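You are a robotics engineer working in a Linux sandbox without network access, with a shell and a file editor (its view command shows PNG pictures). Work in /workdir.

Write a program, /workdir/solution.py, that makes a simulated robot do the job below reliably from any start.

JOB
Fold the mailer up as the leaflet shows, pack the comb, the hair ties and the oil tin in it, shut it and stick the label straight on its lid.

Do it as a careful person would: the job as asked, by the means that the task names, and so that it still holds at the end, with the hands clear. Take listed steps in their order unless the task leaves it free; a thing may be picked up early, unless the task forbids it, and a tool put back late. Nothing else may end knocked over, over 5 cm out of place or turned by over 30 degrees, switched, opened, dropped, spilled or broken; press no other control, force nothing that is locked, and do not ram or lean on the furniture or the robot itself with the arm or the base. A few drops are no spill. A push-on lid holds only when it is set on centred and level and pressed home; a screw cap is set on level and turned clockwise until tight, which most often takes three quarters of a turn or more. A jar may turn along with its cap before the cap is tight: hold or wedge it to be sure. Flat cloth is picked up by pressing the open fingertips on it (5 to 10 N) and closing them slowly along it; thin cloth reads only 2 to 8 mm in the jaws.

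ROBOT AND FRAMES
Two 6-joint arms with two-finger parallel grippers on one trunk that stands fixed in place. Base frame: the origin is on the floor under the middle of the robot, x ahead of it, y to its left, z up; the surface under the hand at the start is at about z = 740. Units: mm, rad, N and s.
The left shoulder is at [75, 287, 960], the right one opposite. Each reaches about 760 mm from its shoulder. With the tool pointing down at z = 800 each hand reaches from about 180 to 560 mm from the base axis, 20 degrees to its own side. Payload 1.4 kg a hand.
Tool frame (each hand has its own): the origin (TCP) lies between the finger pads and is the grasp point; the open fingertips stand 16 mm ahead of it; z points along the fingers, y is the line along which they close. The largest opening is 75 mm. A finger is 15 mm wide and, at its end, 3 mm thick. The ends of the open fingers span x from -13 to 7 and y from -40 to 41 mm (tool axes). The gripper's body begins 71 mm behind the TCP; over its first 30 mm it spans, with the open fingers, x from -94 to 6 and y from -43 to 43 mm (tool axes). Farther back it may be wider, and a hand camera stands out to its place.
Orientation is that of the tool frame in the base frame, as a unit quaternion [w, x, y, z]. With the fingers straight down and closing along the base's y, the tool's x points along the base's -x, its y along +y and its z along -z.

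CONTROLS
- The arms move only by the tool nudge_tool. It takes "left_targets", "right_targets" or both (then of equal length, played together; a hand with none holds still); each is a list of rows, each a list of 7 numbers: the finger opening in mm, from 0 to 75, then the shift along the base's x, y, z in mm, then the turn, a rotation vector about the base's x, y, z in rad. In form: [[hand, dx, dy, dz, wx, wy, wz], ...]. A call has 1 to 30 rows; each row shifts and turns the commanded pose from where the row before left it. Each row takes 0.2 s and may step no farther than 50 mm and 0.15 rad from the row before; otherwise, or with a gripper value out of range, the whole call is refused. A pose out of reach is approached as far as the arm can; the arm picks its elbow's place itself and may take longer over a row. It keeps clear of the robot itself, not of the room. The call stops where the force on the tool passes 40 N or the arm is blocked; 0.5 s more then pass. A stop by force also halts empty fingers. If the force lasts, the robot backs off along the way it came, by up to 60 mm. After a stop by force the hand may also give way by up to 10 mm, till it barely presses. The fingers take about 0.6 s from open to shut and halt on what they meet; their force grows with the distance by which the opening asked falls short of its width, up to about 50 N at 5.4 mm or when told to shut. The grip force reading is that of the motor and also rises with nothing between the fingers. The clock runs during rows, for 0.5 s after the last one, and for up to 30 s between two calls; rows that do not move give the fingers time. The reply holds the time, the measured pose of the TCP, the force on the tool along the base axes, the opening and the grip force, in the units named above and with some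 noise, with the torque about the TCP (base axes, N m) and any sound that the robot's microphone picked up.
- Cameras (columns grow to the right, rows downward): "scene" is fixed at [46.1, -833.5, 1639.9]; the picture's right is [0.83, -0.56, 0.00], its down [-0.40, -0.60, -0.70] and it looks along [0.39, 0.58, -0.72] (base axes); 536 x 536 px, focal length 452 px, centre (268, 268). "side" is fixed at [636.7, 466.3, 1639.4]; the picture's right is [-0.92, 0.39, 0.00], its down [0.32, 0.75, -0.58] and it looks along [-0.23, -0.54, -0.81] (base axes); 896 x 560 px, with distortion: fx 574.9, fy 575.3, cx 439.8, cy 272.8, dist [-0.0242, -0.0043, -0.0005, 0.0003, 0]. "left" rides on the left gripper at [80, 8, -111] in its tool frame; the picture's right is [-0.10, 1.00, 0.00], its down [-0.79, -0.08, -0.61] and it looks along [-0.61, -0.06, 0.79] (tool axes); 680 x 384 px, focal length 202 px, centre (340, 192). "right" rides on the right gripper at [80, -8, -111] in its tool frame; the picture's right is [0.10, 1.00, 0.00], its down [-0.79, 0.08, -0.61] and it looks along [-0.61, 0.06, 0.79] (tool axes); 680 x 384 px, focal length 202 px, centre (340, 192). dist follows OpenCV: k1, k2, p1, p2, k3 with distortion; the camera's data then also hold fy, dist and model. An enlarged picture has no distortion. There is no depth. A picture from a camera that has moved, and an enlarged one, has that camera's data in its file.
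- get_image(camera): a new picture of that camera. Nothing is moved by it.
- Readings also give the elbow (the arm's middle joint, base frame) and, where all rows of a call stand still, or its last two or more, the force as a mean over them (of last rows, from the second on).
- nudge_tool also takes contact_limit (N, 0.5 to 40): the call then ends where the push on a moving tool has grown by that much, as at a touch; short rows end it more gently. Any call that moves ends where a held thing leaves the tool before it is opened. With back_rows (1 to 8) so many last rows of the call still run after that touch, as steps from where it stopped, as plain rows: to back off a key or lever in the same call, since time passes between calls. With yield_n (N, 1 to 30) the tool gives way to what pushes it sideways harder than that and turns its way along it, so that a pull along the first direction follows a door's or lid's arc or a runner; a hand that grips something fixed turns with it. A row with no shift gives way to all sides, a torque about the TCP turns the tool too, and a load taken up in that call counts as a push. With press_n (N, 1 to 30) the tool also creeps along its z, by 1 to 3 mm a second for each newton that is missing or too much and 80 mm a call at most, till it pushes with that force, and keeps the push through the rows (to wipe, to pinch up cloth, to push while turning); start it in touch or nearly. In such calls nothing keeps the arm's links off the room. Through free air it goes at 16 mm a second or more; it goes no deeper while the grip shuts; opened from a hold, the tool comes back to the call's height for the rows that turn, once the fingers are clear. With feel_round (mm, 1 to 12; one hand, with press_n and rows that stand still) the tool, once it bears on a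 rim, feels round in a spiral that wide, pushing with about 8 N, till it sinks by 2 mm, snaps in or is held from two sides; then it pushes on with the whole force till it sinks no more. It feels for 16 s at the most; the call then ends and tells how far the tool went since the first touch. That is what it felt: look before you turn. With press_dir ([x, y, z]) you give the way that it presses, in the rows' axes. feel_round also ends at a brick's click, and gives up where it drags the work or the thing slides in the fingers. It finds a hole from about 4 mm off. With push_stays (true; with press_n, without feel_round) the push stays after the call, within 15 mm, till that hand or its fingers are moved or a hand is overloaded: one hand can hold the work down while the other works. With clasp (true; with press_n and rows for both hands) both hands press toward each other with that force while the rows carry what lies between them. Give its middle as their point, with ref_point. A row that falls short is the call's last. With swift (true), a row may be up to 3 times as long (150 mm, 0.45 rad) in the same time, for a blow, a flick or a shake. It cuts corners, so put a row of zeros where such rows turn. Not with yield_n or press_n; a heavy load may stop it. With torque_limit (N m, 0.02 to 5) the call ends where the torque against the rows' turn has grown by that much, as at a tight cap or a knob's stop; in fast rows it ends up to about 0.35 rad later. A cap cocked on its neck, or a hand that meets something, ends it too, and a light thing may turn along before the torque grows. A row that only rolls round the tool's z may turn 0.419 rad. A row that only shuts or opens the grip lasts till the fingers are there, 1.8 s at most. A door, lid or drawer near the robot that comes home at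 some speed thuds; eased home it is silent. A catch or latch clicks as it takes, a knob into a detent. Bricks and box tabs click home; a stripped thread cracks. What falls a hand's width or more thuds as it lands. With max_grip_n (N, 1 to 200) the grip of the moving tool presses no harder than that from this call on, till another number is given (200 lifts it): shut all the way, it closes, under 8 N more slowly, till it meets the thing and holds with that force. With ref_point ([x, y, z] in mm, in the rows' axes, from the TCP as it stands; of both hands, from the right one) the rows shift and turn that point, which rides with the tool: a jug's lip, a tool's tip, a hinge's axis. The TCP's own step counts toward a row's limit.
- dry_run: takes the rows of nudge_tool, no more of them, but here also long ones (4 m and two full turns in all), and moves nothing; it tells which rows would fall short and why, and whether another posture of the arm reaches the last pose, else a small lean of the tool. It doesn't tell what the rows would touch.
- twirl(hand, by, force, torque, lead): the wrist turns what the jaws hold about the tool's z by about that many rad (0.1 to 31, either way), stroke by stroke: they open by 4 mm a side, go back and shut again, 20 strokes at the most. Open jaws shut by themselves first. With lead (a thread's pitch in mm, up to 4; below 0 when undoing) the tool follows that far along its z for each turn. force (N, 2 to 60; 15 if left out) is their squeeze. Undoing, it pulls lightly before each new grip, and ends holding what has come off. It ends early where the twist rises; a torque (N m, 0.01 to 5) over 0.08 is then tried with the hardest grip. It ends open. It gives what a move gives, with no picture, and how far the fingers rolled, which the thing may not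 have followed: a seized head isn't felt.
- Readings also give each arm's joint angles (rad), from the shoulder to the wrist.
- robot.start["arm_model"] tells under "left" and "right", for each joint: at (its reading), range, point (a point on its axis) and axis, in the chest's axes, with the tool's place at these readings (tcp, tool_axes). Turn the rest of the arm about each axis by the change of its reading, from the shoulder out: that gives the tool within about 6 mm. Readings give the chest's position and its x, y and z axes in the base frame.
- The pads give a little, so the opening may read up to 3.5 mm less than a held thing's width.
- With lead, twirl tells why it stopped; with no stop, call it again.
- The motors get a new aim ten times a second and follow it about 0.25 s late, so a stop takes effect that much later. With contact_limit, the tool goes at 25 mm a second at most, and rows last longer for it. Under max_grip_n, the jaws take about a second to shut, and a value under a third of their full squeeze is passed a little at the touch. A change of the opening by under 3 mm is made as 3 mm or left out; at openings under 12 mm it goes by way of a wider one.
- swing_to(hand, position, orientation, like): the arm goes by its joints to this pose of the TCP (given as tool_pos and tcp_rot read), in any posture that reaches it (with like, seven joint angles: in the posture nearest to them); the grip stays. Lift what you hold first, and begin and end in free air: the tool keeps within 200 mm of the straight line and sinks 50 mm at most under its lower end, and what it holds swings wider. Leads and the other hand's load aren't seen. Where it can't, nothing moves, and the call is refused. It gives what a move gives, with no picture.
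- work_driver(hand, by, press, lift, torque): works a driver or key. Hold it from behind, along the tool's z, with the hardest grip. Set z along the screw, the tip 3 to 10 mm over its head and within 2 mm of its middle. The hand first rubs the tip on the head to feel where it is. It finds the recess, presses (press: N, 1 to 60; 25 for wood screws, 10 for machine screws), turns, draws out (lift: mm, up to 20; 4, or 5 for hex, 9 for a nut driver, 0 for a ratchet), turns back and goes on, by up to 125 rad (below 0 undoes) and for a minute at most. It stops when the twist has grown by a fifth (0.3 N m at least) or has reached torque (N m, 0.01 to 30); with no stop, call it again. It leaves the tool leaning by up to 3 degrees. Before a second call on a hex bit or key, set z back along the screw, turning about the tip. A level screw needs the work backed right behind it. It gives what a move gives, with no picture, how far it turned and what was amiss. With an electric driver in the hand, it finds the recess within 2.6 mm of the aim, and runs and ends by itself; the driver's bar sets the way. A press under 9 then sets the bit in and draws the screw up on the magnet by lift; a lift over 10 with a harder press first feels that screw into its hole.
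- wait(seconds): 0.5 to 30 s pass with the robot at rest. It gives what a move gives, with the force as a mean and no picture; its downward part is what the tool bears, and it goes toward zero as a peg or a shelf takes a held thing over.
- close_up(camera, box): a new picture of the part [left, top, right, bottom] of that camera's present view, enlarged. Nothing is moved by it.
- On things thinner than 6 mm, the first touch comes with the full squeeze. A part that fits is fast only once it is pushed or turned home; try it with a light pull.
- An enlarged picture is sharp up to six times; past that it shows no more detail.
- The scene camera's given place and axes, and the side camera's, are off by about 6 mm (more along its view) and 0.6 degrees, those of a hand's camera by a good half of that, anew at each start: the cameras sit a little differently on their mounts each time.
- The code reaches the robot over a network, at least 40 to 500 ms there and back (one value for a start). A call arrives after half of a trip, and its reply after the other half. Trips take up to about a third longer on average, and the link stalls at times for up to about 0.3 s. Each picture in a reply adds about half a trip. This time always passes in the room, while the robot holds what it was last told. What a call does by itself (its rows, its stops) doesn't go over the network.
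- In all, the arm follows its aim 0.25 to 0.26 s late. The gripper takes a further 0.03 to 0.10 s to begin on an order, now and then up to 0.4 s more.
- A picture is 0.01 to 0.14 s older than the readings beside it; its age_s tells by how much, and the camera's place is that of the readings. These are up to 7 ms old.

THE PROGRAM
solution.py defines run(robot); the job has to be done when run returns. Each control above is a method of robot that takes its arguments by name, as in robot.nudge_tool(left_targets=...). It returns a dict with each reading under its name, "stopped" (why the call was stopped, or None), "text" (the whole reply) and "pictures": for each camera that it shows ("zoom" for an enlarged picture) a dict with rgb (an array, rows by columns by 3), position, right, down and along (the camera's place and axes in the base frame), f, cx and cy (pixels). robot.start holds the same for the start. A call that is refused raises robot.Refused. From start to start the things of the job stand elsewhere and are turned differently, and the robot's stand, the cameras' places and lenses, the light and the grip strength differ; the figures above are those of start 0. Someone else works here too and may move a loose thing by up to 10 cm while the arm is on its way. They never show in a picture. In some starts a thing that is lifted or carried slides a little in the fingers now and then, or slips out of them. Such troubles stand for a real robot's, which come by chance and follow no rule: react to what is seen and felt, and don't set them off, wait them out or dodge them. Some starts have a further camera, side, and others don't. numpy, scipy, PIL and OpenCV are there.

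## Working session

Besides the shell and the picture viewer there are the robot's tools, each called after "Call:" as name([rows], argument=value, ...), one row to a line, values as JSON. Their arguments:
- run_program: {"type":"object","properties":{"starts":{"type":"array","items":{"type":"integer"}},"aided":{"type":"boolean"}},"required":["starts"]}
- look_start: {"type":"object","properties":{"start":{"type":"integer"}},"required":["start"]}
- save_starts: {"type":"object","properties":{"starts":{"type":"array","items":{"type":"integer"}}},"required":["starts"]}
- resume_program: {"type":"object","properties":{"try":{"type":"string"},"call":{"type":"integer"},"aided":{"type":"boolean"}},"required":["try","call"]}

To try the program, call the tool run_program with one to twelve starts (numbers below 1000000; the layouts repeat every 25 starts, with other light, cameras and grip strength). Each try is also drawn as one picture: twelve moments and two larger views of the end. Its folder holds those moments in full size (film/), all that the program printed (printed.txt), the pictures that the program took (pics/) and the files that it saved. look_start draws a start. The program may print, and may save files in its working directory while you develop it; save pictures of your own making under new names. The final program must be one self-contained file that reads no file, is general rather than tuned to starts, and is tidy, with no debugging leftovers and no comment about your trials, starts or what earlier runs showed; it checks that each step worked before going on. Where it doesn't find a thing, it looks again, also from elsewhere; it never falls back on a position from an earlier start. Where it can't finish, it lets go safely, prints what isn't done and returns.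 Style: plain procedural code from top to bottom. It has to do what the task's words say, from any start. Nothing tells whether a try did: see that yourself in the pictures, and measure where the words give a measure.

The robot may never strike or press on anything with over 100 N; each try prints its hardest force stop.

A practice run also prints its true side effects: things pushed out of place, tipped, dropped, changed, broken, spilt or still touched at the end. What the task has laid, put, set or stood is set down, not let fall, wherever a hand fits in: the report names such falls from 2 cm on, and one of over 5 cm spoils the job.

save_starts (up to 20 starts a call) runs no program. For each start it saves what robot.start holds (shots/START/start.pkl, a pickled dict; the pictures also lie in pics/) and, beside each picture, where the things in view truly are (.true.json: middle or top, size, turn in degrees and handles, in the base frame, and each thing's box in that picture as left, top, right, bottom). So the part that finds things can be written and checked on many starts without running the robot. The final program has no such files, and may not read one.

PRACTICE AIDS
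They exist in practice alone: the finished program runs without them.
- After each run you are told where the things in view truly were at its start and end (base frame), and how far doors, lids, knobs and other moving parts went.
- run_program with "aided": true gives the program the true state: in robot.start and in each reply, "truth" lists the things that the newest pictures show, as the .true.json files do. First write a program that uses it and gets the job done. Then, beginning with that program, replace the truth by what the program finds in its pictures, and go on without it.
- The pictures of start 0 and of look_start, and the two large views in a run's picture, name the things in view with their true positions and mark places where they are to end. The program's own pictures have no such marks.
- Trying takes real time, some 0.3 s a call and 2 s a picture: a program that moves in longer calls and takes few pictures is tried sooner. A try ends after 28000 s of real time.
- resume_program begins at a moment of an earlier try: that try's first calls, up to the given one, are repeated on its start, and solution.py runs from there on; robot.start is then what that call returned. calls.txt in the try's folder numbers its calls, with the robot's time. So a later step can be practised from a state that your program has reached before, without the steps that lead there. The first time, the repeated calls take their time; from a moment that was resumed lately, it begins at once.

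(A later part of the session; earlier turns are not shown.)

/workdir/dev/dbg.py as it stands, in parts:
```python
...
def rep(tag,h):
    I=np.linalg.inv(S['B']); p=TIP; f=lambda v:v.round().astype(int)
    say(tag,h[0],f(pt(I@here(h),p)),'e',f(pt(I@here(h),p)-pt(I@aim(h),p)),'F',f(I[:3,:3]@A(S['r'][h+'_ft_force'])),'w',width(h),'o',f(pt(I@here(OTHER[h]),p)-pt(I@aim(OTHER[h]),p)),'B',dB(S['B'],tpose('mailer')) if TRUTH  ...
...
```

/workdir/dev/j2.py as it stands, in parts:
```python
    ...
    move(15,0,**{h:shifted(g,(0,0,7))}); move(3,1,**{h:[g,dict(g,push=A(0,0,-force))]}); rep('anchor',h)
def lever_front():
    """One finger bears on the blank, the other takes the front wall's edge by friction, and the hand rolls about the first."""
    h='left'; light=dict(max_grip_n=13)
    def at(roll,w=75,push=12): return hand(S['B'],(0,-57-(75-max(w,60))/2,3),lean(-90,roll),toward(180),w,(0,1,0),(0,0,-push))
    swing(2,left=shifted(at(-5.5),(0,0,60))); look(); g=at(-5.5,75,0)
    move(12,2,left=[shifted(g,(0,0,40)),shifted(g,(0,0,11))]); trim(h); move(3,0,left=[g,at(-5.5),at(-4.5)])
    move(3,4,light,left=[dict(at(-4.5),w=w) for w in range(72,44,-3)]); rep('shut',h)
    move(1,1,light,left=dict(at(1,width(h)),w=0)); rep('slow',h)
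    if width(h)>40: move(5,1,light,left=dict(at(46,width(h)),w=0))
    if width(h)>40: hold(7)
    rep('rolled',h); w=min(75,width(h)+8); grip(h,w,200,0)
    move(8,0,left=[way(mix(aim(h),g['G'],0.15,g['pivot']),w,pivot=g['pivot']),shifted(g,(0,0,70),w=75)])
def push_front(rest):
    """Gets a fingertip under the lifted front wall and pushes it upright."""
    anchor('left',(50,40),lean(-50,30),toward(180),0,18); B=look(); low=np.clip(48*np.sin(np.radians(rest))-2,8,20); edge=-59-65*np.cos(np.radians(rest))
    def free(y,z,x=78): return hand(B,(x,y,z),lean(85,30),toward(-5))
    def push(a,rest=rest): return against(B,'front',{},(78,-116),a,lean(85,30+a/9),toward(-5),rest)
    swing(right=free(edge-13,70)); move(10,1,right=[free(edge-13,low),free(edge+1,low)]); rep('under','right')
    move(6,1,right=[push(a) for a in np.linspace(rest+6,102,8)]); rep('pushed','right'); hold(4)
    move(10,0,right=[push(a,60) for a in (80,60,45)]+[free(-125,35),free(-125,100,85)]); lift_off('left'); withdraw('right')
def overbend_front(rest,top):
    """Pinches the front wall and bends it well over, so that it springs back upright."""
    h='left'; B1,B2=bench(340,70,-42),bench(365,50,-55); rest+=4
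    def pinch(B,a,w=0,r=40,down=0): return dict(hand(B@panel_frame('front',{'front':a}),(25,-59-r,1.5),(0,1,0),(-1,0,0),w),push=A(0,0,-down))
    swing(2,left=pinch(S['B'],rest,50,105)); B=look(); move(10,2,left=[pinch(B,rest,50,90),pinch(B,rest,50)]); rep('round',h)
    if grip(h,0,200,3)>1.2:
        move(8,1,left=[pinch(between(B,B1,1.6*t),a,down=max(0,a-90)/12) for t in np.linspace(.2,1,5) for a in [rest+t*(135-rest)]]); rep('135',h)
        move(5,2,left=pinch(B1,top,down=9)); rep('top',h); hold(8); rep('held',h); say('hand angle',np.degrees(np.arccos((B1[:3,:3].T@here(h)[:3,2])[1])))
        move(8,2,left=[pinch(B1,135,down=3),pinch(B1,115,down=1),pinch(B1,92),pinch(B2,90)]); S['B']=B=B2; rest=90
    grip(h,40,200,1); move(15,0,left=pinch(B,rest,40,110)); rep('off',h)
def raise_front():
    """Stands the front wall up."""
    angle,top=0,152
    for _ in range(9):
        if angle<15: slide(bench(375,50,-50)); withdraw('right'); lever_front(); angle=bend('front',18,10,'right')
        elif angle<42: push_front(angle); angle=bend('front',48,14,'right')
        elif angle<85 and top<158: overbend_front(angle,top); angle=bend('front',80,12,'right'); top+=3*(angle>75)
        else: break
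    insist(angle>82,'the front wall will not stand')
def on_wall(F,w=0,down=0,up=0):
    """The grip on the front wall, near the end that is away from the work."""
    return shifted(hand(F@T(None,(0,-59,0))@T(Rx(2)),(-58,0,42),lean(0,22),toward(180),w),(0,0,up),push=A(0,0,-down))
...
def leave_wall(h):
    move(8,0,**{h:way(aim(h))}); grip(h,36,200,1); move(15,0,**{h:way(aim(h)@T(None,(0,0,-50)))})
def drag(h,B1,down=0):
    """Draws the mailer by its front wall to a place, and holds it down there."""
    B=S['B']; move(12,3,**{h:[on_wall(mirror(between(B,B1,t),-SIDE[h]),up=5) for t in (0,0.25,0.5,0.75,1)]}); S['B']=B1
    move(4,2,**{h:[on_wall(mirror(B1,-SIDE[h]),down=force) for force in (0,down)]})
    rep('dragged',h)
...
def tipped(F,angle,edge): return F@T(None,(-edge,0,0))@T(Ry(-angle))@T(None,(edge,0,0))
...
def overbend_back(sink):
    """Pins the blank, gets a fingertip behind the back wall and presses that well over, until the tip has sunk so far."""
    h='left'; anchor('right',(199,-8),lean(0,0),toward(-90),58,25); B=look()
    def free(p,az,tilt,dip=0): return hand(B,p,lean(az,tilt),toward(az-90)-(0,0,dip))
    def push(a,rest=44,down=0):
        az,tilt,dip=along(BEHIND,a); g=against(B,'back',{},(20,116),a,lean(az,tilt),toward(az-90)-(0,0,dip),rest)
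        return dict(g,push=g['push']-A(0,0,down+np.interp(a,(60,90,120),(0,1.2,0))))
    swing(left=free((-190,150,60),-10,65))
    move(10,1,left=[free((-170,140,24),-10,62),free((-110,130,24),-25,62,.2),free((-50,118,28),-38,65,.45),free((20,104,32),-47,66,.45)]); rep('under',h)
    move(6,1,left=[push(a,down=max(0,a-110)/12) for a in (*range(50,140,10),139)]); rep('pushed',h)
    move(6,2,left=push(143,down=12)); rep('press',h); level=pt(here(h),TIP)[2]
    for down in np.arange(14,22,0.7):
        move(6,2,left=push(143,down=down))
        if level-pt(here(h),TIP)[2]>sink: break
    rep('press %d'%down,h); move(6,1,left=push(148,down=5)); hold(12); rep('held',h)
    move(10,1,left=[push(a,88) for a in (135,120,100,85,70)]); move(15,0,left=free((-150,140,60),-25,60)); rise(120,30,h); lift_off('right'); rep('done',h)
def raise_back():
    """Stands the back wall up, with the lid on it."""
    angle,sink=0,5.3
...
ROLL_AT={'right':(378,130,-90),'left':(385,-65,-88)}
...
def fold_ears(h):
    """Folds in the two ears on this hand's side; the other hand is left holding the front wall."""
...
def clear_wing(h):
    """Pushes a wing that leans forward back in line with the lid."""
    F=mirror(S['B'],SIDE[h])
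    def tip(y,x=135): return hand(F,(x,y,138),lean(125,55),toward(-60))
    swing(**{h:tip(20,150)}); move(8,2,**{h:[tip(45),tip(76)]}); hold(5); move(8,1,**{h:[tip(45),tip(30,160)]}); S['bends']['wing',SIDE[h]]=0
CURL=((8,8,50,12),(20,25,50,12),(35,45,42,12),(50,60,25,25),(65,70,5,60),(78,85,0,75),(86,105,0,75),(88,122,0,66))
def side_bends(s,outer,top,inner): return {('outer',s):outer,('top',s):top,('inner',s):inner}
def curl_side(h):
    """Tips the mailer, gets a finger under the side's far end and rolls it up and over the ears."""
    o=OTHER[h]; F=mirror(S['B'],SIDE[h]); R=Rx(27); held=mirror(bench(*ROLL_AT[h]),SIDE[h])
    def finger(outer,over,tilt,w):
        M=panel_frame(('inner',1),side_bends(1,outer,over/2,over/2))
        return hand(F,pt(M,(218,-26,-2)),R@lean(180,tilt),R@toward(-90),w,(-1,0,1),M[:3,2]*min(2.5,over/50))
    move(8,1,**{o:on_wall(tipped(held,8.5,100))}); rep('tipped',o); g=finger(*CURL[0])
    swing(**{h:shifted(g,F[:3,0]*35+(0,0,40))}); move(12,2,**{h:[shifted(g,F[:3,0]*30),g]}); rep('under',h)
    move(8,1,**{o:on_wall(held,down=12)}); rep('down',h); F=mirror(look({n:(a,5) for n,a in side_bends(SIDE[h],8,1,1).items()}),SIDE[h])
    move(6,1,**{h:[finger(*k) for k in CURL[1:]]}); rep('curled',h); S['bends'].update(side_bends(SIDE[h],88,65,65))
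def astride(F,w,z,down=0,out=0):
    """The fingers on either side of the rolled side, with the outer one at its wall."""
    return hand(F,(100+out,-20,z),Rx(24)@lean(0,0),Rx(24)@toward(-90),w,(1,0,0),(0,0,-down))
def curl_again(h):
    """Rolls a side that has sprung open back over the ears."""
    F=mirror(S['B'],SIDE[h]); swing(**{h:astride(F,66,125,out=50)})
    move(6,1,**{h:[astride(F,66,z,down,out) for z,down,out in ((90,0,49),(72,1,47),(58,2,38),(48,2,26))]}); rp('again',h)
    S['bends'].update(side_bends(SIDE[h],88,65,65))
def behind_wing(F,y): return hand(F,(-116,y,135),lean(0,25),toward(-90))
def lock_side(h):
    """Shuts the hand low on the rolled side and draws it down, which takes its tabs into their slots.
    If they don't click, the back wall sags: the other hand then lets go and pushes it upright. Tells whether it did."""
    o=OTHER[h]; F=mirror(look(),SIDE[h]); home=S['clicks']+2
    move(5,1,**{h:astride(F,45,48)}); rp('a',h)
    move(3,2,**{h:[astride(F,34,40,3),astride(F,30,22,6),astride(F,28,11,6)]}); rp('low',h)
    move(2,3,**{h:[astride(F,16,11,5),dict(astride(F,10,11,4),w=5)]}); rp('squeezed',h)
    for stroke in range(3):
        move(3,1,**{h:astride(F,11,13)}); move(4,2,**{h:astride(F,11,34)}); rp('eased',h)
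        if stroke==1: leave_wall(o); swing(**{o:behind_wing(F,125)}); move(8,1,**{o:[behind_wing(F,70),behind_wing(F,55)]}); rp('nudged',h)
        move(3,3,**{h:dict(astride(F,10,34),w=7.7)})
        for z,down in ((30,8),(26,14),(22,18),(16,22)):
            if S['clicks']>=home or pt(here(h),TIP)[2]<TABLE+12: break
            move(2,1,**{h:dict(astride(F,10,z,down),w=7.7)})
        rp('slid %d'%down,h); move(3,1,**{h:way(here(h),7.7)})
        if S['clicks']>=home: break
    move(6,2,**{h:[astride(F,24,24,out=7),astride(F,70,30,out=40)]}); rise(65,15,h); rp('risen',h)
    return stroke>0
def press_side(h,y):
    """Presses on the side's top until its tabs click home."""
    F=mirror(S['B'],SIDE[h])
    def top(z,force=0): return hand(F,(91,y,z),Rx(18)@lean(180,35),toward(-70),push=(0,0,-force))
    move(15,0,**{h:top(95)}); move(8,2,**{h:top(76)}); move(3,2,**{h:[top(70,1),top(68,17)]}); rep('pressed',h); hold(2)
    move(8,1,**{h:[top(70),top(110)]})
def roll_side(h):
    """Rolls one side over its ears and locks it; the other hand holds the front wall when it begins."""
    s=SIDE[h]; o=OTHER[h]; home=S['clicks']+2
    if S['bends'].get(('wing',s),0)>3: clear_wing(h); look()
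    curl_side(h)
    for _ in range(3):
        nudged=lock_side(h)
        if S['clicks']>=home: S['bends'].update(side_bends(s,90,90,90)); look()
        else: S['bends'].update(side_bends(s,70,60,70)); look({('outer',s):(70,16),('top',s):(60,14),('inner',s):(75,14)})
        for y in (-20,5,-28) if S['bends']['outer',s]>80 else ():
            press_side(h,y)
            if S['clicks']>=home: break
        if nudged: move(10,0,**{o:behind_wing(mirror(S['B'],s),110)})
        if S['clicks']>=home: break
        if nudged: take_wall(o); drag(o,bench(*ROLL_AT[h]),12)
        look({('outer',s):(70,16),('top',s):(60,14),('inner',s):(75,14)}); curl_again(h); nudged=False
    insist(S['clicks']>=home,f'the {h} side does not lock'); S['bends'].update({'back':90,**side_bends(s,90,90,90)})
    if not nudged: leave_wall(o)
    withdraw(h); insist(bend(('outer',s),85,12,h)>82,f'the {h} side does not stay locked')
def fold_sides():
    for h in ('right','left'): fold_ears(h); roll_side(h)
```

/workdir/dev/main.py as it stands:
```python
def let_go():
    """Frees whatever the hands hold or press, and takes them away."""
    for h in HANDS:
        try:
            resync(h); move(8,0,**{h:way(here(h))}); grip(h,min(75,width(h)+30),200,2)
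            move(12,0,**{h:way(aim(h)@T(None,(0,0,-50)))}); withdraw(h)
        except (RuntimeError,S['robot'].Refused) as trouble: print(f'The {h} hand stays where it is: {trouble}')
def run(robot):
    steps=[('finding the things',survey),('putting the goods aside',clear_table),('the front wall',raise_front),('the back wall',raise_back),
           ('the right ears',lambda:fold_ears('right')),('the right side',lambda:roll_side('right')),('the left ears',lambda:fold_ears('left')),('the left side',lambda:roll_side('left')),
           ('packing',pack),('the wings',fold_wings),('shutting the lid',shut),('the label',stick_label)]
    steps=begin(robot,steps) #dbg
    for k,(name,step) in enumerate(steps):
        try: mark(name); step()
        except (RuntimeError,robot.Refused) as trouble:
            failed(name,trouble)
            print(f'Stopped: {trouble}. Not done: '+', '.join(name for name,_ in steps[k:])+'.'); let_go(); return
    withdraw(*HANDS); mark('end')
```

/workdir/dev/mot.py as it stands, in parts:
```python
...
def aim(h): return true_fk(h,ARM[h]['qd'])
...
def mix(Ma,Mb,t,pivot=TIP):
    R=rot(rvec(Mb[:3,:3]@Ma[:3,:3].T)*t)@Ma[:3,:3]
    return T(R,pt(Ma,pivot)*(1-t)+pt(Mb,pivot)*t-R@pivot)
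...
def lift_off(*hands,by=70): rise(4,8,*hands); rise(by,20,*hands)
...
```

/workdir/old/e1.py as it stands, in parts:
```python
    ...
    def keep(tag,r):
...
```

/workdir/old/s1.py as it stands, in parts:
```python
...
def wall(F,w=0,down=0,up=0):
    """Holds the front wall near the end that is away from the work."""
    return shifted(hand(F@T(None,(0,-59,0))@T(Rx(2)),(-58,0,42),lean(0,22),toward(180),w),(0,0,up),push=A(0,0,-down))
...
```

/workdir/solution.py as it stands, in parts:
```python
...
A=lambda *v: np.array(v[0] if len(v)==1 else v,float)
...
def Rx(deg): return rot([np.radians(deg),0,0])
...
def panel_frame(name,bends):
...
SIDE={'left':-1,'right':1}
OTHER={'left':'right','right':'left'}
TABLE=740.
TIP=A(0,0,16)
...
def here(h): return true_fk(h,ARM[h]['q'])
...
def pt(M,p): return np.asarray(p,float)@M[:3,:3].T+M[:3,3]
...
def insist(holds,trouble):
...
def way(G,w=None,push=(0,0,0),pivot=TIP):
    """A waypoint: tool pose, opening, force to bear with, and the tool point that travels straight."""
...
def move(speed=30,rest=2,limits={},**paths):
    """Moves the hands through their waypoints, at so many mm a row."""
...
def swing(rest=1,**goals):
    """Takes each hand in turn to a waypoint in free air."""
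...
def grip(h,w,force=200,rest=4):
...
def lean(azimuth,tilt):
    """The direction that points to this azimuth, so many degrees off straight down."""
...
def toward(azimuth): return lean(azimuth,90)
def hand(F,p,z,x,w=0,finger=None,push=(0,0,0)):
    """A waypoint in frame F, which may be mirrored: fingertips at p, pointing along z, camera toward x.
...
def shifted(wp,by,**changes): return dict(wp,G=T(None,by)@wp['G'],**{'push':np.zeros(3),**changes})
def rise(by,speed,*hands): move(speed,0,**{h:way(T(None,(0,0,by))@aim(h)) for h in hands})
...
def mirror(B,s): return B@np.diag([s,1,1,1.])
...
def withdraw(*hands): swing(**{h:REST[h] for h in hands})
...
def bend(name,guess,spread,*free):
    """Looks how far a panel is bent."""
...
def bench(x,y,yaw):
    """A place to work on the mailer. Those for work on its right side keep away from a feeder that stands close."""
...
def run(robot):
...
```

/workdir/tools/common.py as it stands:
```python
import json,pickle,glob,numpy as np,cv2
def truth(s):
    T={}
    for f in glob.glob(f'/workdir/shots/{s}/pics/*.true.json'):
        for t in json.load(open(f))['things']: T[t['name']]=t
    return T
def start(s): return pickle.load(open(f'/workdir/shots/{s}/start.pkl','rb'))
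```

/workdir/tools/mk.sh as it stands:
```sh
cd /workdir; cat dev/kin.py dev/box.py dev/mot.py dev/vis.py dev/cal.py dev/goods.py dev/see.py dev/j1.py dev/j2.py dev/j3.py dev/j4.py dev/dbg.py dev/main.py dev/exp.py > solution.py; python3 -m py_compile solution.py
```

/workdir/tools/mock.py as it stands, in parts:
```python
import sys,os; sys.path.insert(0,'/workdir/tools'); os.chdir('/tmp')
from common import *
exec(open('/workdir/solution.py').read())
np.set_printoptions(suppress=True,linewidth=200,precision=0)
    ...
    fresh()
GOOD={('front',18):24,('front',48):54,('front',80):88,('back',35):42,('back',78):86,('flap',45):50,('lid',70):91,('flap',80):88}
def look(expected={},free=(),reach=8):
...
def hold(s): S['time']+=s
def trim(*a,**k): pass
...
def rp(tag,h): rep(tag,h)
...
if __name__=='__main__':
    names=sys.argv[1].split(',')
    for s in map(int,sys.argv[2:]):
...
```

```bash
cd /workdir
python3 - <<'EOF'
s=open('/workdir/dev/j2.py').read()
a=s.index('def astride'); b=s.index('def press_side'); c=s.index('def roll_side'); d=s.index('def fold_sides')
s=s[:a]+'''def curl_again(h):
    """Rolls a side that has sprung open back over the ears: the outer finger raises it, then the inner one comes down on it."""
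    F=mirror(S['B'],SIDE[h]); first=S['bends']['outer',SIDE[h]]-8
    def finger(outer,tilt,w,out=0):
        M=panel_frame(('outer',1),{('outer',1):outer})
        return hand(F,pt(M,(152,-20,-2-out)),Rx(24)@lean(180,tilt),Rx(24)@toward(-90),w,(1,0,0),M[:3,2]*1.5*(out==0))
    swing(**{h:shifted(finger(first,40,75,8),(0,0,50))}); move(8,1,**{h:finger(first,40,75,8)}); rp('at',h)
    move(5,1,**{h:[finger(*k) for k in ((first+8,40,75),(72,36,75),(88,32,70),(89,15,58),(89,0,48))]}); rp('again',h)
    S['bends'].update(side_bends(SIDE[h],88,65,65))
def right_wall(h):
    """Pinches the folded back ear and draws the back wall upright by it."""
    F=mirror(S['B'],SIDE[h]); sag=np.clip(S['bends']['back'],74,86)
    def pinch(wall,w,up=0,down=0):
        R=Rx(wall-54); p=pt(panel_frame(('back ear',1),{'back':wall,('back ear',1):90}),(135,100,1.5))
        return hand(F,p+R@A(0,0,up),R@lean(0,0),R@toward(-90),w,push=(0,0,-down))
    swing(**{h:pinch(sag,40,60)}); move(8,2,**{h:pinch(sag,40)}); rp('round',h)
    if 1.2<grip(h,0,200,2)<6: rp('got',h); move(4,2,**{h:[pinch(90,0),pinch(92,0,down=4)]}); rp('righted',h); hold(3); move(4,1,**{h:pinch(90,0)})
    grip(h,30,200,1); rp('open',h); move(10,0,**{h:pinch(90,30,60)}); rp('off',h)
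def behind_wing(F,y): return hand(F,(-116,y,135),lean(0,25),toward(-90))
def lock_side(h):
    """Shuts the hand on the rolled side while it slides down it, which takes the tabs to their slots, and draws them in."""
    F=mirror(look(),SIDE[h]); home=S['clicks']+2
    def astride(w,z,down=0,out=0): return hand(F,(100+out,-20,z),Rx(24)@lean(0,0),Rx(24)@toward(-90),w,(1,0,0),(0,0,-down))
    move(5,1,**{h:astride(45,48)}); rp('a',h)
    move(2,1,**{h:[astride(33,41,3),astride(27,28,4)]}); rp('b',h); move(2,1,**{h:[astride(22,17,5),astride(15,12,5)]}); rp('low',h)
    move(3,3,**{h:dict(astride(10,11,5),w=5)}); rp('squeezed',h); move(3,2,**{h:astride(11,13)}); rp('eased',h)
    move(4,2,**{h:astride(11,36)}); rp('up',h); move(3,3,**{h:dict(astride(10,36),w=7.7)})
    for z,down in ((32,8),(28,14),(24,18),(20,20)):
        if S['clicks']>=home or pt(here(h),TIP)[2]<TABLE+12: break
        move(2,1,**{h:dict(astride(10,z,down),w=7.7)})
    rp('slid %d'%down,h); move(3,1,**{h:way(here(h),7.7)})
    move(6,2,**{h:[astride(24,24,out=7),astride(70,30,out=40)]}); rise(65,15,h); rp('risen',h)
'''+s[b:c]+'''def roll_side(h):
    """Rolls one side over its ears and locks it, while the other hand holds the front wall."""
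    s=SIDE[h]; home=S['clicks']+2; sprung={('outer',s):(70,16),('top',s):(55,16),('inner',s):(75,14)}
    if S['bends']['back']<87: right_wall(h); bend('back',85,4)
    if S['bends'].get(('wing',s),0)>3: clear_wing(h); look()
    for attempt in range(3):
        if attempt: look(sprung); curl_again(h)
        else: curl_side(h)
        lock_side(h)
        if S['clicks']>=home: S['bends'].update(side_bends(s,90,90,90)); look()
        else: look(sprung)
        for y in (-20,5,-28) if S['bends']['outer',s]>80 else ():
            press_side(h,y)
            if S['clicks']>=home: break
        if S['clicks']>=home: break
    insist(S['clicks']>=home,f'the {h} side does not lock'); S['bends'].update({'back':90,**side_bends(s,90,90,90)})
    leave_wall(OTHER[h]); withdraw(h); insist(bend(('outer',s),85,12,h)>82,f'the {h} side does not stay locked')
'''+s[d:]
open('/workdir/dev/j2.py','w').write(s)
s=open('/workdir/tools/mock.py').read()
s=s.replace("('back',78):86,","('back',78):84,")
open('/workdir/tools/mock.py','w').write(s)
EOF
cat > dev/exp.py <<'EOF'
def roll_side(h):
    drag('left',bench(*ROLL_AT[h]),14); look(); right_wall(h)
    for _ in range(2): hold(4); bend('back',85,4); rp('later',h)
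    curl_side(h); lock_side(h); raise SystemExit
EOF
sh tools/mk.sh; python3 - <<'EOF'
import subprocess,os
os.chdir('/workdir'); src=open('solution.py').read(); open('/tmp/keep.py','w').write(src)
open('solution.py','w').write(src.replace(open('dev/exp.py').read(),''))
out=subprocess.run("V=1 python3 tools/mock.py \"raise_front,raise_back,fold_ears('right'),right_wall('right'),curl_side('right'),S['bends'].update(side_bends(1,52,37,71)),curl_again('right')\" 13",shell=True,capture_output=True,text=True); print(out.stderr[-300:])
open('solution.py','w').write(src)
EOF
cp /tmp/keep.py solution.py; sed -i "s/names=sys.argv\[1\].split(',')/names=sys.argv[1].split(';' if ';' in sys.argv[1] else ',')/" tools/mock.py;  V=1 python3 tools/mock.py "raise_front;raise_back;fold_ears('right');right_wall('right');curl_side('right');S['bends'].update(side_bends(1,52,37,71));curl_again('right')" 13 | grep 'rp:' | cut -c1-130
```

```text
 call last):
  File "/workdir/tools/mock.py", line 58, in <module>
    for n in names: eval(n if '(' in n else n+'()')
                    ~~~~^^^^^^^^^^^^^^^^^^^^^^^^^^^
  File "<string>", line 1
    S['bends'].update(side_bends(1
                                ^
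SyntaxError: '(' was never closed

  rp:round               r [ 52.  48.  79.  34. 113.  48.] j(17, 'r', 4) plat 78 arm 49 link (42, 'r', 'body', 'lid') block (98, '
  rp:got                 r [ 52.  48.  79.  34. 113.  48.] j(54, 'r', 4) plat 86 arm 55 link (42, 'r', 'body', 'lid') block (215, 
  rp:righted             r [ 55.  45.  89.  22. 120.  49.] j(57, 'r', 4) plat 70 arm 51 link (46, 'r', 'body', 'wing+') block (216
  rp:open                r [ 55.  46.  86.  25. 119.  49.] j(58, 'r', 5) plat 72 arm 51 link (50, 'r', 'cam', 'front') block (219,
  rp:off                 r [ 58.  37.  89.  33. 120.  53.] j(55, 'r', 4) plat 53 arm 45 link (59, 'r', 'cam', 'front') block (224,
  rp:at                  r [ 41.  30. 125. -18.  74.  39.] j(50, 'r', 3) plat 55 arm 16 link (77, 'r', 'body', 'inner+') block (16
  rp:again               r [ 56.  48.  75.  43. 110.  54.] j(45, 'r', 4) plat 55 arm 29 link (68, 'r', 'body', 'inner+') block (16
```

```bash
cd /workdir && sed -i 's/(135,100,1.5))/(135,91,1.5))/' dev/j2.py && sh tools/mk.sh; cat > tools/last.sh <<'EOF'
# usage: last.sh [from-regex [to-regex]] : detail of the newest run
cd /workdir; n=$(ls runs | tail -1 | cut -c1-3); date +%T; python3 tools/log.py $n "${1:-MARK}" ${2:+"$2"} | sed -E 's/ l[bf]e=-[0-9]+//g; s/LOOK([0-9]+) [a-z]+ r8 /L\1 /' | cut -c1-${W:-150}
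EOF
```

```text
(no output)
```

Call:
resume_program(try="074_start113", call=380, aided=true)

```text
start 113: the program ran to its end; ended at 783 s after 51 calls; force stops 0; side effects: kit box front is still touched; picture: runs/078_start113/film.png
truly, at the start (base frame, mm): mailer middle [308.0, 137.0, 741.0], turned -122.0 degrees; comb middle [667.0, 275.0, 748.0], turned -27.0 degrees; mailer inside top [311.0, 135.0, 743.0], turned -122.0 degrees; hair ties middle [625.0, 391.0, 748.0], turned 176.0 degrees; oil tin middle [351.0, 429.0, 749.0], turned -60.0 degrees; label middle [506.0, -213.0, 815.0], turned -126.0 degrees; mailer right outer wall middle [237.0, 26.0, 741.0], turned to -0.0 degrees (shut 90.0, open 0.0); mailer right wall top middle [218.0, -4.0, 741.0], turned to 0.0 degrees (shut 90.0, open 0.0); mailer right back ear middle [319.0, -14.0, 741.0], turned to 0.0 degrees (shut 90.0, open 0.0); mailer right inner wall middle [199.0, -34.0, 741.0], turned to 0.0 degrees (shut 90.0, open 0.0); mailer right front ear middle [166.0, 83.0, 741.0], turned to -0.0 degrees (shut 90.0, open 0.0); mailer left front ear middle [297.0, 288.0, 741.0], turned to -0.0 degrees (shut 90.0, open 0.0); mailer back wall middle [385.0, 88.0, 741.0], turned to -0.0 degrees (shut 90.0, open 0.0); mailer right lid wing middle [401.0, -55.0, 741.0], turned to 0.0 degrees (shut 90.0, open 0.0); mailer front wall middle [231.0, 186.0, 741.0], turned to 0.0 degrees (shut 90.0, open 0.0); mailer left outer wall middle [378.0, 247.0, 741.0], turned to -0.0 degrees (shut 90.0, open 0.0)
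truly, at the end (base frame, mm): mailer middle [371.0, 170.0, 742.0], turned -91.0 degrees; comb middle [549.0, 449.0, 748.0], turned 10.0 degrees; mailer inside top [375.0, 170.0, 743.0], turned -91.0 degrees; hair ties middle [322.0, 451.0, 748.0], turned -145.0 degrees; oil tin middle [423.0, 452.0, 749.0], turned -72.0 degrees; label middle [506.0, -213.0, 815.0], turned -126.0 degrees; mailer right wall top middle [369.0, 74.0, 807.0], turned to 80.2 degrees (shut 90.0, open 0.0); mailer left front ear middle [305.0, 291.0, 772.0], turned to -14.4 degrees (shut 90.0, open 0.0); mailer front wall middle [310.0, 170.0, 774.0], turned to 86.9 degrees (shut 90.0, open 0.0); mailer right front ear middle [335.0, 75.0, 774.0], turned to 89.5 degrees (shut 90.0, open 0.0); mailer right inner wall middle [370.0, 78.0, 776.0], turned to 99.1 degrees (shut 90.0, open 0.0); mailer right outer wall middle [369.0, 71.0, 774.0], turned to 89.6 degrees (shut 90.0, open 0.0); mailer right lid wing middle [432.0, 58.0, 865.0], turned to 0.9 degrees (shut 90.0, open 0.0); mailer right back ear middle [403.0, 74.0, 774.0], turned to 89.5 degrees (shut 90.0, open 0.0); mailer left outer wall middle [373.0, 301.0, 742.0], turned to 0.7 degrees (shut 90.0, open 0.0); mailer left wall top middle [373.0, 336.0, 743.0], turned to 0.8 degrees (shut 90.0, open 0.0)
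truly, parts that move: mailer right outer wall turns from 90 (shut) to 0 (open) degrees: -0 at the start, -0.1 to 90.4 on the way, 89.6 at the end; mailer right wall top turns from 90 (shut) to 0 (open) degrees: 0 at the start, -0.3 to 99.3 on the way, 80.2 at the end; mailer right back ear turns from 90 (shut) to 0 (open) degrees: 0 at the start, 0 to 90.6 on the way, 89.5 at the end; mailer right inner wall turns from 90 (shut) to 0 (open) degrees: 0 at the start, 0 to 113.4 on the way, 99.1 at the end; mailer right front ear turns from 90 (shut) to 0 (open) degrees: -0 at the start, -0 to 90 on the way, 89.5 at the end; mailer left front ear turns from 90 (shut) to 0 (open) degrees: -0 at the start, -15.1 to -0 on the way, -14.4 at the end; mailer back wall turns from 90 (shut) to 0 (open) degrees: -0 at the start, -0 to 91.9 on the way, 87.7 at the end; mailer right lid wing turns from 90 (shut) to 0 (open) degrees: 0 at the start, 0 to 1 on the way, 0.9 at the end
```

```bash
sh /workdir/tools/last.sh
```

```text
15:22:36
== 078_start113
380/681 MARK the right side cpu 0 15:17:44
382/688 dragged l [-61 -61 41] e [-3 -1 -1] F [-3 0 18] w 2.5 o [0 0 2] B [-1 1 0] bw=78 fw=88 llw=8 rfe=88
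388/700 round 94,26,40 e -1,0,-1 F 3,-3,1 w 40.0 0.1 B 1,1,0 bw=78 fw=88
389/702 got 95,27,41 e 0,1,0 F 3,-1,2 w 2.2 56.9 B 1,1,0 bw=79 fw=88
390/705 righted 95,17,31 e 0,-1,-1 F -2,2,3 w 2.2 56.7 B 1,1,0 bw=92 fw=88
393/711 open 96,20,33 e 1,1,-1 F 3,-2,0 w 30.1 0.0 B 1,1,0 bw=88 fw=88
394/713 off 92,-16,83 e -3,0,1 F -4,2,0 w 30.1 0.0 B 1,1,0 fw=88
399/718 L36 n805 s0.87 b1.0 mv [0 1 0] err [-1 0 0] back 88(0)
399/718 later 95,-19,82 e -1,-1,0 F -3,1,-1 w 30.1 0.0 B 1,0,0 fw=88
404/725 L37 n809 s0.88 b1.0 mv [0 0 0] err [-1 0 0] back 88(0)
404/725 later 94,-20,82 e -1,-2,0 F -2,2,0 w 30.1 0.0 B 1,0,0 fw=88
405/730 tipped l [-66 -59 48] e [-3 1 1] F [1 -1 5] w 2.5 o [-1 -2 0] B [-2 1 0] fw=88 low=6 rbe=88 rfe=88
407/738 under r [222 -24 16] e [2 0 -2] F [2 -1 2] w 12.1 o [-4 0 0] B [-4 1 0] bw=88 fw=88 low=6 rfe=72
408/740 down r [221 -24 16] e [0 0 -2] F [3 -2 2] w 12.1 o [-7 0 -1] B [-3 1 -1] bw=87 fw=88 rfe=72 riw=6 row=11 rwt=6
412/740 L38 n812 s0.81 b1.1 mv [-4 0 -1] err [-1 -1 1] outer+ 11(0)/11 top+ 4(3)/6 inner+ 7(3)/6
414/752 curled r [95 -27 47] e [11 0 -2] F [1 -1 5] w 66.0 o [-6 1 0] B [1 0 -1] fw=88 rbe=90 rfe=90 riw=27 row=89 rwt=98
418/752 L39 n657 s0.79 b1.0 mv [0 0 -1] err [-1 0 0] frontE+ 75(1)/90 top+ 65(3)/98 inner+ 65(3)/27
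419/756 a 79,-21,49 e 1,-1,1 F 4,-3,2 w 45.3 0.2 B 2,1,0 bw=87 fw=88 riw=20 row=90 rwt=96
420/761 b 89,-22,21 e 2,-2,-7 F 0,1,4 w 26.4 1.0 B 2,1,0 bw=87 fw=88 riw=59 row=90 rwt=99
421/764 low 92,-22,20 e -1,-2,8 F 1,0,14 w 17.4 20.2 B 1,1,0 bw=87 fw=88 riw=94 row=90 rwt=76
422/765 squeezed 97,-21,20 e 2,-1,9 F -2,0,8 w 8.4 39.3 B 1,2,0 bw=86 fw=87 riw=111 row=90 rwt=69
423/768 eased 94,-20,23 e 0,0,10 F 1,0,0 w 11.2 3.9 B 1,2,0 bw=86 fw=87 riw=108 row=90 rwt=70
424/770 STOPPED stopped in row 8 (right hand): the held thing left the tool; the commanded pose is now the
425/772 up 95,-22,26 e 0,-2,-10 F -1,1,-4 w 11.2 2.6 B 2,2,0 bw=86 fw=90 riw=108 row=90 rwt=70
428/778 TEXT ['heard: click, click']
428/778 slid 18 97,-22,19 e 2,-2,-9 F 1,-1,14 w 9.3 10.8 B 2,2,0 bw=86 fw=87 riw=100 row=90 rwt=80
431/783 risen 102,-19,97 e -3,2,2 F 0,0,-1 w 69.8 0.2 B 2,2,0 fw=87 riw=99 row=90 rwt=80
```

```bash
cd /workdir
python3 - <<'EOF'
s=open('/workdir/dev/j2.py').read()
s=s.replace('''move(2,1,**{h:[astride(33,41,3),astride(27,28,4)]}); rp('b',h); move(2,1,**{h:[astride(22,17,5),astride(15,12,5)]}); rp('low',h)
    move(3,3,**{h:dict(astride(10,11,5),w=5)}); rp('squeezed',h); move(3,2,**{h:astride(11,13)}); rp('eased',h)
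    move(4,2,**{h:astride(11,36)}); rp('up',h); move(3,3,**{h:dict(astride(10,36),w=7.7)})''','''move(3,2,**{h:[astride(34,38,3),astride(29,18,3)]}); rp('b',h)
    move(2,3,**{h:[astride(24,13,4),astride(15,11,4),dict(astride(10,11,4),w=0)]}); rp('squeezed',h)
    move(4,2,**{h:[astride(11,14),astride(11,38)]}); rp('up',h); move(3,3,**{h:dict(astride(10,38),w=7.7)})''')
s=s.replace('''    move(8,1,**{o:on_wall(tipped(held,8.5,100))}); rep('tipped',o); g=finger(*CURL[0])
    swing(**{h:shifted(g,F[:3,0]*35+(0,0,40))}); move(12,2''','''    g=finger(*CURL[0]); swing(**{h:shifted(g,F[:3,0]*40+(0,0,45))}); move(8,1,**{o:on_wall(tipped(held,8.5,100))}); rep('tipped',o)
    move(12,2''')
s=s.replace("def behind_wing(F,y): return hand(F,(-116,y,135),lean(0,25),toward(-90))\n","")
open('/workdir/dev/j2.py','w').write(s)
EOF
echo > dev/exp.py
for s in 123 105; do python3 tools/log.py 074_start$s 'MARK the front' 'MARK the back' | grep -E 'slow|rolled|under|pushed|round|135|top |held|front [0-9-]+\(|TEXT|STOPPED|FAILED|slide' | sed -E 's/LOOK([0-9]+) [a-z]+ r/L\1 r/; s/ o \[[^]]*\]//; s/ [lr][bf]e=-?[0-9]+//g' | cut -c1-125; done
```

```text
175/231 slide [354.1 23.7] -91.4 [375. 80.5] -50.0 {'left': (-120, 90), 'right': (120, -90)}
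192/251 slide [359.2 73.8] -61.9 [375. 80.5] -50.0 {'left': (-120, 90), 'right': (120, -90)}
222/292 slow l [1 -92 2] e [1 -4 -2] F [-1 0 2] w 25.7 B [1 -4 0] 
222/292 rolled l [1 -92 2] e [1 -4 -2] F [-1 0 2] w 25.7 B [1 -4 0] 
228/296 L10 r8 n610 s0.91 b1.0 mv [0 -4 0] err [-1 0 0] front 0(1)/0
232/296 slide [363.4 79.9] -51.1 [375. 80.5] -50.0 {'left': (-55, 180), 'right': (120, -90)}
261/337 slow l [-1 -95 2] e [-1 -7 -1] F [0 -2 9] w 46.6 B [1 -4 0] fw=4
262/342 rolled l [0 -75 1] e [0 6 -18] F [-2 -2 7] w 0.0 B [0 -6 0] 
268/347 L16 r8 n601 s0.90 b1.0 mv [0 -7 0] err [0 0 0] front 0(1)/0
283/366 slow l [-1 -92 1] e [-1 -3 -2] F [0 -1 2] w 24.0 B [1 -4 1] 
283/366 rolled l [-1 -92 1] e [-1 -3 -2] F [0 -1 2] w 24.0 B [1 -4 1] 
289/370 L19 r8 n611 s0.91 b1.0 mv [0 -3 0] err [-1 -1 0] front 1(1)/0
301/384 slow l [-1 -95 2] e [-1 -7 -1] F [-1 -2 7] w 46.1 B [0 -4 0] fw=4
302/389 rolled l [-1 -74 2] e [-1 6 -17] F [-2 -3 9] w 0.9 B [1 -6 0] 
308/394 L22 r8 n623 s0.92 b1.0 mv [0 -6 0] err [-1 -1 0] front 4(1)/4
323/431 slow l [1 -97 2] e [1 -3 -2] F [2 -1 8] w 57.3 B [1 -3 -1] fw=7
324/436 rolled l [1 -75 2] e [1 9 -21] F [-1 -1 7] w 0.0 B [1 -6 -1] fw=2
325/438 TEXT ["left hand out of reach, approached as far as the arm can: row 1 (row 1: the arm can't take that pose from this
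331/442 L25 r8 n621 s0.92 b1.0 mv [0 -7 0] err [-1 0 0] front 4(1)/4
335/442 slide [363.9 68.1] -51.1 [375. 80.5] -50.0 {'left': (-55, 180), 'right': (120, -90)}
364/493 slow l [-1 -99 3] e [-1 -7 0] F [1 -2 6] w 38.4 B [1 -4 0] fw=6
364/493 rolled l [-1 -99 3] e [-1 -7 0] F [1 -2 6] w 38.4 B [1 -4 0] fw=6
370/498 L31 r8 n619 s0.93 b1.0 mv [0 -2 0] err [-1 -1 0] front 6(1)/6
385/531 slow l [0 -100 3] e [0 -7 0] F [0 -2 9] w 50.2 B [1 -3 0] fw=9
386/536 rolled l [1 -78 2] e [1 4 -19] F [-3 -2 8] w 0.0 B [1 -7 0] 
392/541 L34 r8 n616 s0.92 b1.0 mv [0 -8 0] err [-1 -1 0] front 4(1)/4
407/559 slow l [-1 -95 2] e [-1 -6 -2] F [-1 -2 9] w 48.6 B [0 -5 0] fw=5
409/571 rolled l [-1 -83 22] e [-1 -2 1] F [-2 -2 14] w 48.1 B [0 -5 0] fw=49
415/576 L37 r8 n615 s0.93 b1.0 mv [-1 -5 1] err [0 0 0] front 25(0)/24
428/592 under r [77 -121 16] e [-1 -3 -2] F [0 -3 2] w 0.0 B [1 0 0] fw=24
429/596 pushed r [79 -56 54] e [1 -5 -4] F [0 -6 2] w 0.0 B [1 0 0] fw=97
438/612 L40 r8 n860 s0.93 b0.9 mv [0 0 0] err [0 0 0] front 54(0)/55
438/612 FAILED the front wall the front wall will not stand ['raise_front', 'insist']
150/225 slide [366.2 -73. ] -78.0 [375. 50.] -50.0 {'left': (-120, 90), 'right': (0, -90)}
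171/248 slide [373.3 -6.7] -68.0 [375. 50.] -50.0 {'left': (-120, 90), 'right': (0, -90)}
188/270 slide [377. 40.2] -54.7 [375. 50.] -50.0 {'left': (-120, 90), 'right': (120, -90)}
218/317 slow l [0 -94 1] e [0 -6 -2] F [4 -2 10] w 48.0 B [0 -5 0] fw=4
219/322 rolled l [1 -78 1] e [1 3 -19] F [-3 -2 8] w 0.0 B [1 -7 0] 
225/327 L14 r8 n580 s0.90 b1.2 mv [0 -6 0] err [-1 0 0] front 0(0)/0
239/347 slow l [0 -95 1] e [0 -7 -2] F [2 -2 9] w 46.3 B [1 -5 0] fw=4
240/352 rolled l [0 -75 1] e [0 6 -19] F [-3 -2 9] w 0.0 B [1 -8 0] 
246/358 L17 r8 n571 s0.90 b1.2 mv [0 -7 0] err [0 0 0] front 0(0)/0
250/358 slide [366.3 41.3] -49.0 [375. 50.] -50.0 {'left': (-120, 90), 'right': (120, -90)}
280/407 slow l [-1 -95 1] e [-1 -8 -3] F [3 -2 10] w 46.1 B [0 -5 0] fw=4
281/412 rolled l [0 -76 2] e [0 5 -18] F [-2 -2 8] w 0.0 B [1 -8 0] 
287/416 L23 r8 n573 s0.90 b1.2 mv [0 -7 0] err [0 0 0] front 3(0)/3
303/440 slow l [-1 -95 1] e [-1 -6 -2] F [1 -2 10] w 47.2 B [0 -4 1] fw=6
305/453 rolled l [0 -83 22] e [0 -2 2] F [-3 -2 15] w 46.4 B [0 -4 1] fw=49
311/458 L26 r8 n566 s0.91 b1.2 mv [0 -4 0] err [-1 0 0] front 24(0)/24
324/478 under r [77 -120 16] e [-1 -3 -2] F [0 -3 2] w 0.0 B [1 -1 0] fw=24
325/482 pushed r [77 -55 54] e [-1 -4 -4] F [0 -5 1] w 0.0 B [1 -1 0] fw=97
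334/498 L29 r8 n943 s0.92 b1.2 mv [0 0 0] err [0 1 0] front 55(0)/55
340/510 round l [24 -81 34] e [-1 -2 -2] F [-1 0 1] w 50.2 B [1 -1 0] fw=55
342/518 135 l [-10 -26 31] e [2 7 1] F [-3 0 6] w 2.5 B [-39 3 7] fw=133
343/521 top l [-11 -19 23] e [2 7 2] F [-2 0 14] w 3.0 B [-39 3 7] fw=146
344/530 held l [-11 -18 20] e [2 8 0] F [0 1 12] w 2.5 B [-39 3 7] fw=149
351/539 L31 r8 n834 s0.76 b1.2 mv [-1 3 1] err [0 0 0] front 89(0)/89 frontE+ -1(1)/-15 frontE- 0(1)/-15
```

```bash
cd /workdir && python3 - <<'EOF'
s=open('/workdir/dev/j2.py').read()
a=s.index('def lever_front'); b=s.index('def push_front')
s=s[:a]+'''def lever_front():
    """One finger bears on the base, the other takes the front wall's edge by friction, and the hand rolls about the first."""
    h='left'
    def at(roll,w=75,push=17): return hand(S['B'],(0,min(-48,w-114),3),lean(-90,roll),toward(180),w,(0,1,0),(0,0,-push))
    swing(2,left=shifted(at(-5),(0,0,60))); look(); g=at(-5,75,0)
    move(12,2,left=[shifted(g,(0,0,40)),shifted(g,(0,0,11))]); trim(h); move(3,0,left=[g,at(-5)])
    move(3,2,left=[at(-5,w) for w in (72,69,66,63,60)]); rp('shut',h)
    move(1,1,left=[at(-3,60),at(-2.5,57),at(3,57)]); rp('slow',h)
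    move(5,1,left=[at(16,57),at(18,54),at(34,54),at(36,51),at(46,51)]); rp('rolled',h); hold(7)
    grip(h,60,200,0); move(8,0,left=[way(mix(aim(h),g['G'],0.15,g['pivot']),60,pivot=g['pivot']),shifted(g,(0,0,70),w=75)])
'''+s[b:]
s=s.replace("S['B']=B=B2; rest=90\n","S['B']=B=B2; rest=90\n        S['bends'].update({('front ear',s):-14 for s in (1,-1)})\n")
s=s.replace("rise(120,30,h); lift_off('right'); rep('done',h)\n","rise(120,30,h); lift_off('right'); rep('done',h)\n    S['bends'].update({('back ear',s):-12 for s in (1,-1)})\n")
s=s.replace("for _ in range(9):\n        if angle<15","for _ in range(15):\n        if angle<15")
open('/workdir/dev/j2.py','w').write(s)
EOF
for s in 108 113; do python3 tools/log.py 074_start$s 'MARK the back' 'MARK the right' | grep -vE 'FOUND' | sed -E 's/LOOK([0-9]+) [a-z]+ r/L\1 r/; s/ [lr][bf]e=-?[0-9]+//g' | cut -c1-165 | sed -n '/let go/,$p' | head -22; done; cat runs/074_start108/printed.txt | tail -5
```

```text
294/506 let go l [-178 138 109] e [2 0 -1] F [1 -1 -2] w 29.6 o [1 -10 -10] B [1 1 0] bw=44 fw=89 llw=7
300/510 L21 r8 n500 s0.69 b0.9 mv [1 -1 0] err [1 -1 0] back 43(0)/43 frontE- -0(1)/-15
305/517 L22 r8 n631 s0.69 b0.9 mv [0 0 0] err [1 -1 0] frontE+ -0(1)/-15
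307/524 anchor r [197 -9 -3] e [-2 -1 -6] F [1 0 26] w 57.9 o [1 0 0] B [-1 1 0] llw=7
311/524 L23 r8 n486 s0.63 b0.9 mv [0 0 0] err [1 -1 0] frontE+ -1(1)/-15
315/524 L24 r55 n460 s0.61 b0.9 mv [0 0 0] err [1 -1 0] frontE+ -1(1)/-15
317/538 TEXT ['the left forearm leant on something, up to 10 N']
317/538 under l [15 129 43] e [-5 25 11] F [-3 -1 3] w 0.0 o [-2 -1 -6] B [2 1 0] bw=41 llw=10 row=3 rwt=6
318/544 TEXT ['the left forearm leant on something, up to 10 N']
318/544 pushed l [17 20 41] e [-3 2 -1] F [-1 3 3] w 0.0 o [-2 -1 -6] B [-1 1 0] bw=137 fw=88
319/546 press l [16 19 35] e [-4 3 -4] F [-2 2 11] w 0.0 o [-2 -1 -6] B [-1 1 0] bw=141 fw=88
325/555 press 17 l [15 15 29] e [-5 -1 -10] F [1 1 12] w 0.0 o [-1 -1 -7] B [-1 1 0] bw=148 fw=88
327/570 held l [16 14 30] e [-4 1 -5] F [-2 3 10] w 0.0 o [-1 -1 -7] B [-1 1 0] bw=148 fw=88
332/582 done l [-149 141 181] e [1 1 1] F [1 0 -1] w 0.0 o [2 3 1] B [-1 1 0] llw=10
336/582 L25 r8 n629 s0.61 b0.9 mv [0 0 0] err [1 -1 0] back 88(0) frontE+ -0(1)/-15 backE+ -0(1)/-14 backE- -0(1)/-14
340/582 L26 r55 n616 s0.60 b0.9 mv [0 0 0] err [0 -1 0] back 88(0) frontE+ -0(1)/-15 backE+ -0(1)/-14 backE- -0(1)/-14
345/591 L27 r8 n641 s0.61 b0.9 mv [-15 -3 1] err [0 -2 0] back 88(0)/88 frontE+ 0(1)/-15 frontE- 0(1)/-15 backE- -0(1)/-14
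349/591 L28 r55 n622 s0.59 b1.0 mv [-15 -3 1] err [0 -2 0] back 88(0)/88 frontE+ 0(1)/-15 frontE- -0(1)/-15 backE- -0(1)/-14
354/599 L29 r8 n582 s0.60 b0.9 mv [-15 -3 1] err [0 -2 0] back 88(0) frontE+ 0(1)/-15 backE+ -0(1)/-14 backE- -0(1)/-14
358/599 L30 r55 n573 s0.59 b0.9 mv [-15 -3 1] err [0 -2 0] back 88(0) frontE+ 0(1)/-15 backE+ -0(1)/-14 backE- -0(1)/-14
363/609 L31 r8 n571 s0.59 b0.9 mv [-15 -3 1] err [0 -2 0] back 88(0)/88 frontE+ -0(1)/-15 frontE- -0(1)/-15 backE- -0(1)/-14
367/609 L32 r55 n560 s0.59 b1.0 mv [-15 -3 1] err [0 -2 0] back 88(1)/88 frontE+ -0(1)/-15 frontE- -0(1)/-15 backE- -0(1)/-14
278/474 let go l [-179 139 110] e [0 1 -1] F [2 -3 2] w 29.4 o [0 1 3] B [42 35 14] bw=43 fw=88 llw=6
284/476 L23 r8 n117 s0.13 b1.7 mv [5 21 5] err [-40 -5 -9] back 43(1)/42 frontE- 0(1)/-14
288/476 L24 r55 n706 s0.75 b1.2 mv [42 35 14] err [-1 0 1] back 42(0)/42 frontE- -0(1)/-14
290/490 RESYNC 10.9
296/492 L25 r8 n625 s0.76 b1.1 mv [0 0 0] err [-1 0 1] frontE+ -0(1)/-14 frontE- -0(1)/-14
298/499 wall r [56 -61 40] e [-2 0 -2] F [1 -1 3] w 2.5 o [0 1 3] B [1 0 -1] bw=42 fw=88 llw=6
299/502 dragged r [57 -61 43] e [-1 -1 0] F [0 3 0] w 2.5 o [0 1 3] B [0 0 0] bw=40 fw=87 llw=6
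307/511 L26 r8 n846 s0.79 b1.1 mv [0 1 0] err [0 1 1] frontE+ -1(1)/-14
309/518 anchor r [197 -9 -1] e [-2 -1 -4] F [0 -1 28] w 57.4 o [1 1 4] B [0 -1 -1] bw=40 fw=87 llw=6
313/518 L27 r8 n600 s0.78 b1.1 mv [0 -1 0] err [0 1 1] frontE+ -1(0)/-14
315/531 under l [19 106 29] e [-1 2 -3] F [-1 -3 1] w 0.0 o [-2 -1 -4] B [0 -1 -1] bw=49 llw=8
316/536 pushed l [17 21 40] e [-3 3 -2] F [1 4 5] w 0.0 o [-2 -1 -4] B [0 -1 0] bw=137 fw=87
317/538 press l [16 20 35] e [-4 4 -4] F [0 3 12] w 0.0 o [-2 -1 -4] B [0 -1 0] bw=142 fw=87
322/546 press 16 l [16 17 30] e [-4 1 -9] F [2 1 14] w 0.0 o [-2 -2 -5] B [0 -1 0] bw=148 fw=87
324/560 held l [17 15 31] e [-3 2 -4] F [-1 1 7] w 0.0 o [-2 -2 -5] B [0 -1 0] bw=148 fw=87
329/572 done l [-149 140 182] e [1 0 2] F [1 0 -1] w 0.0 o [1 -1 -9] B [0 -1 0] llw=8
333/572 L28 r8 n731 s0.68 b1.1 mv [0 0 0] err [0 1 0] back 87(0) frontE+ -1(1)/-14 backE+ 0(1)/-14 backE- -0(1)/-14
337/572 L29 r8 n875 s0.90 b1.0 mv [0 0 0] err [0 1 0] frontE+ -14(0)/-14 backE+ -13(1)/-14 frontE- -14(1) backE- -13(0)/-14
```

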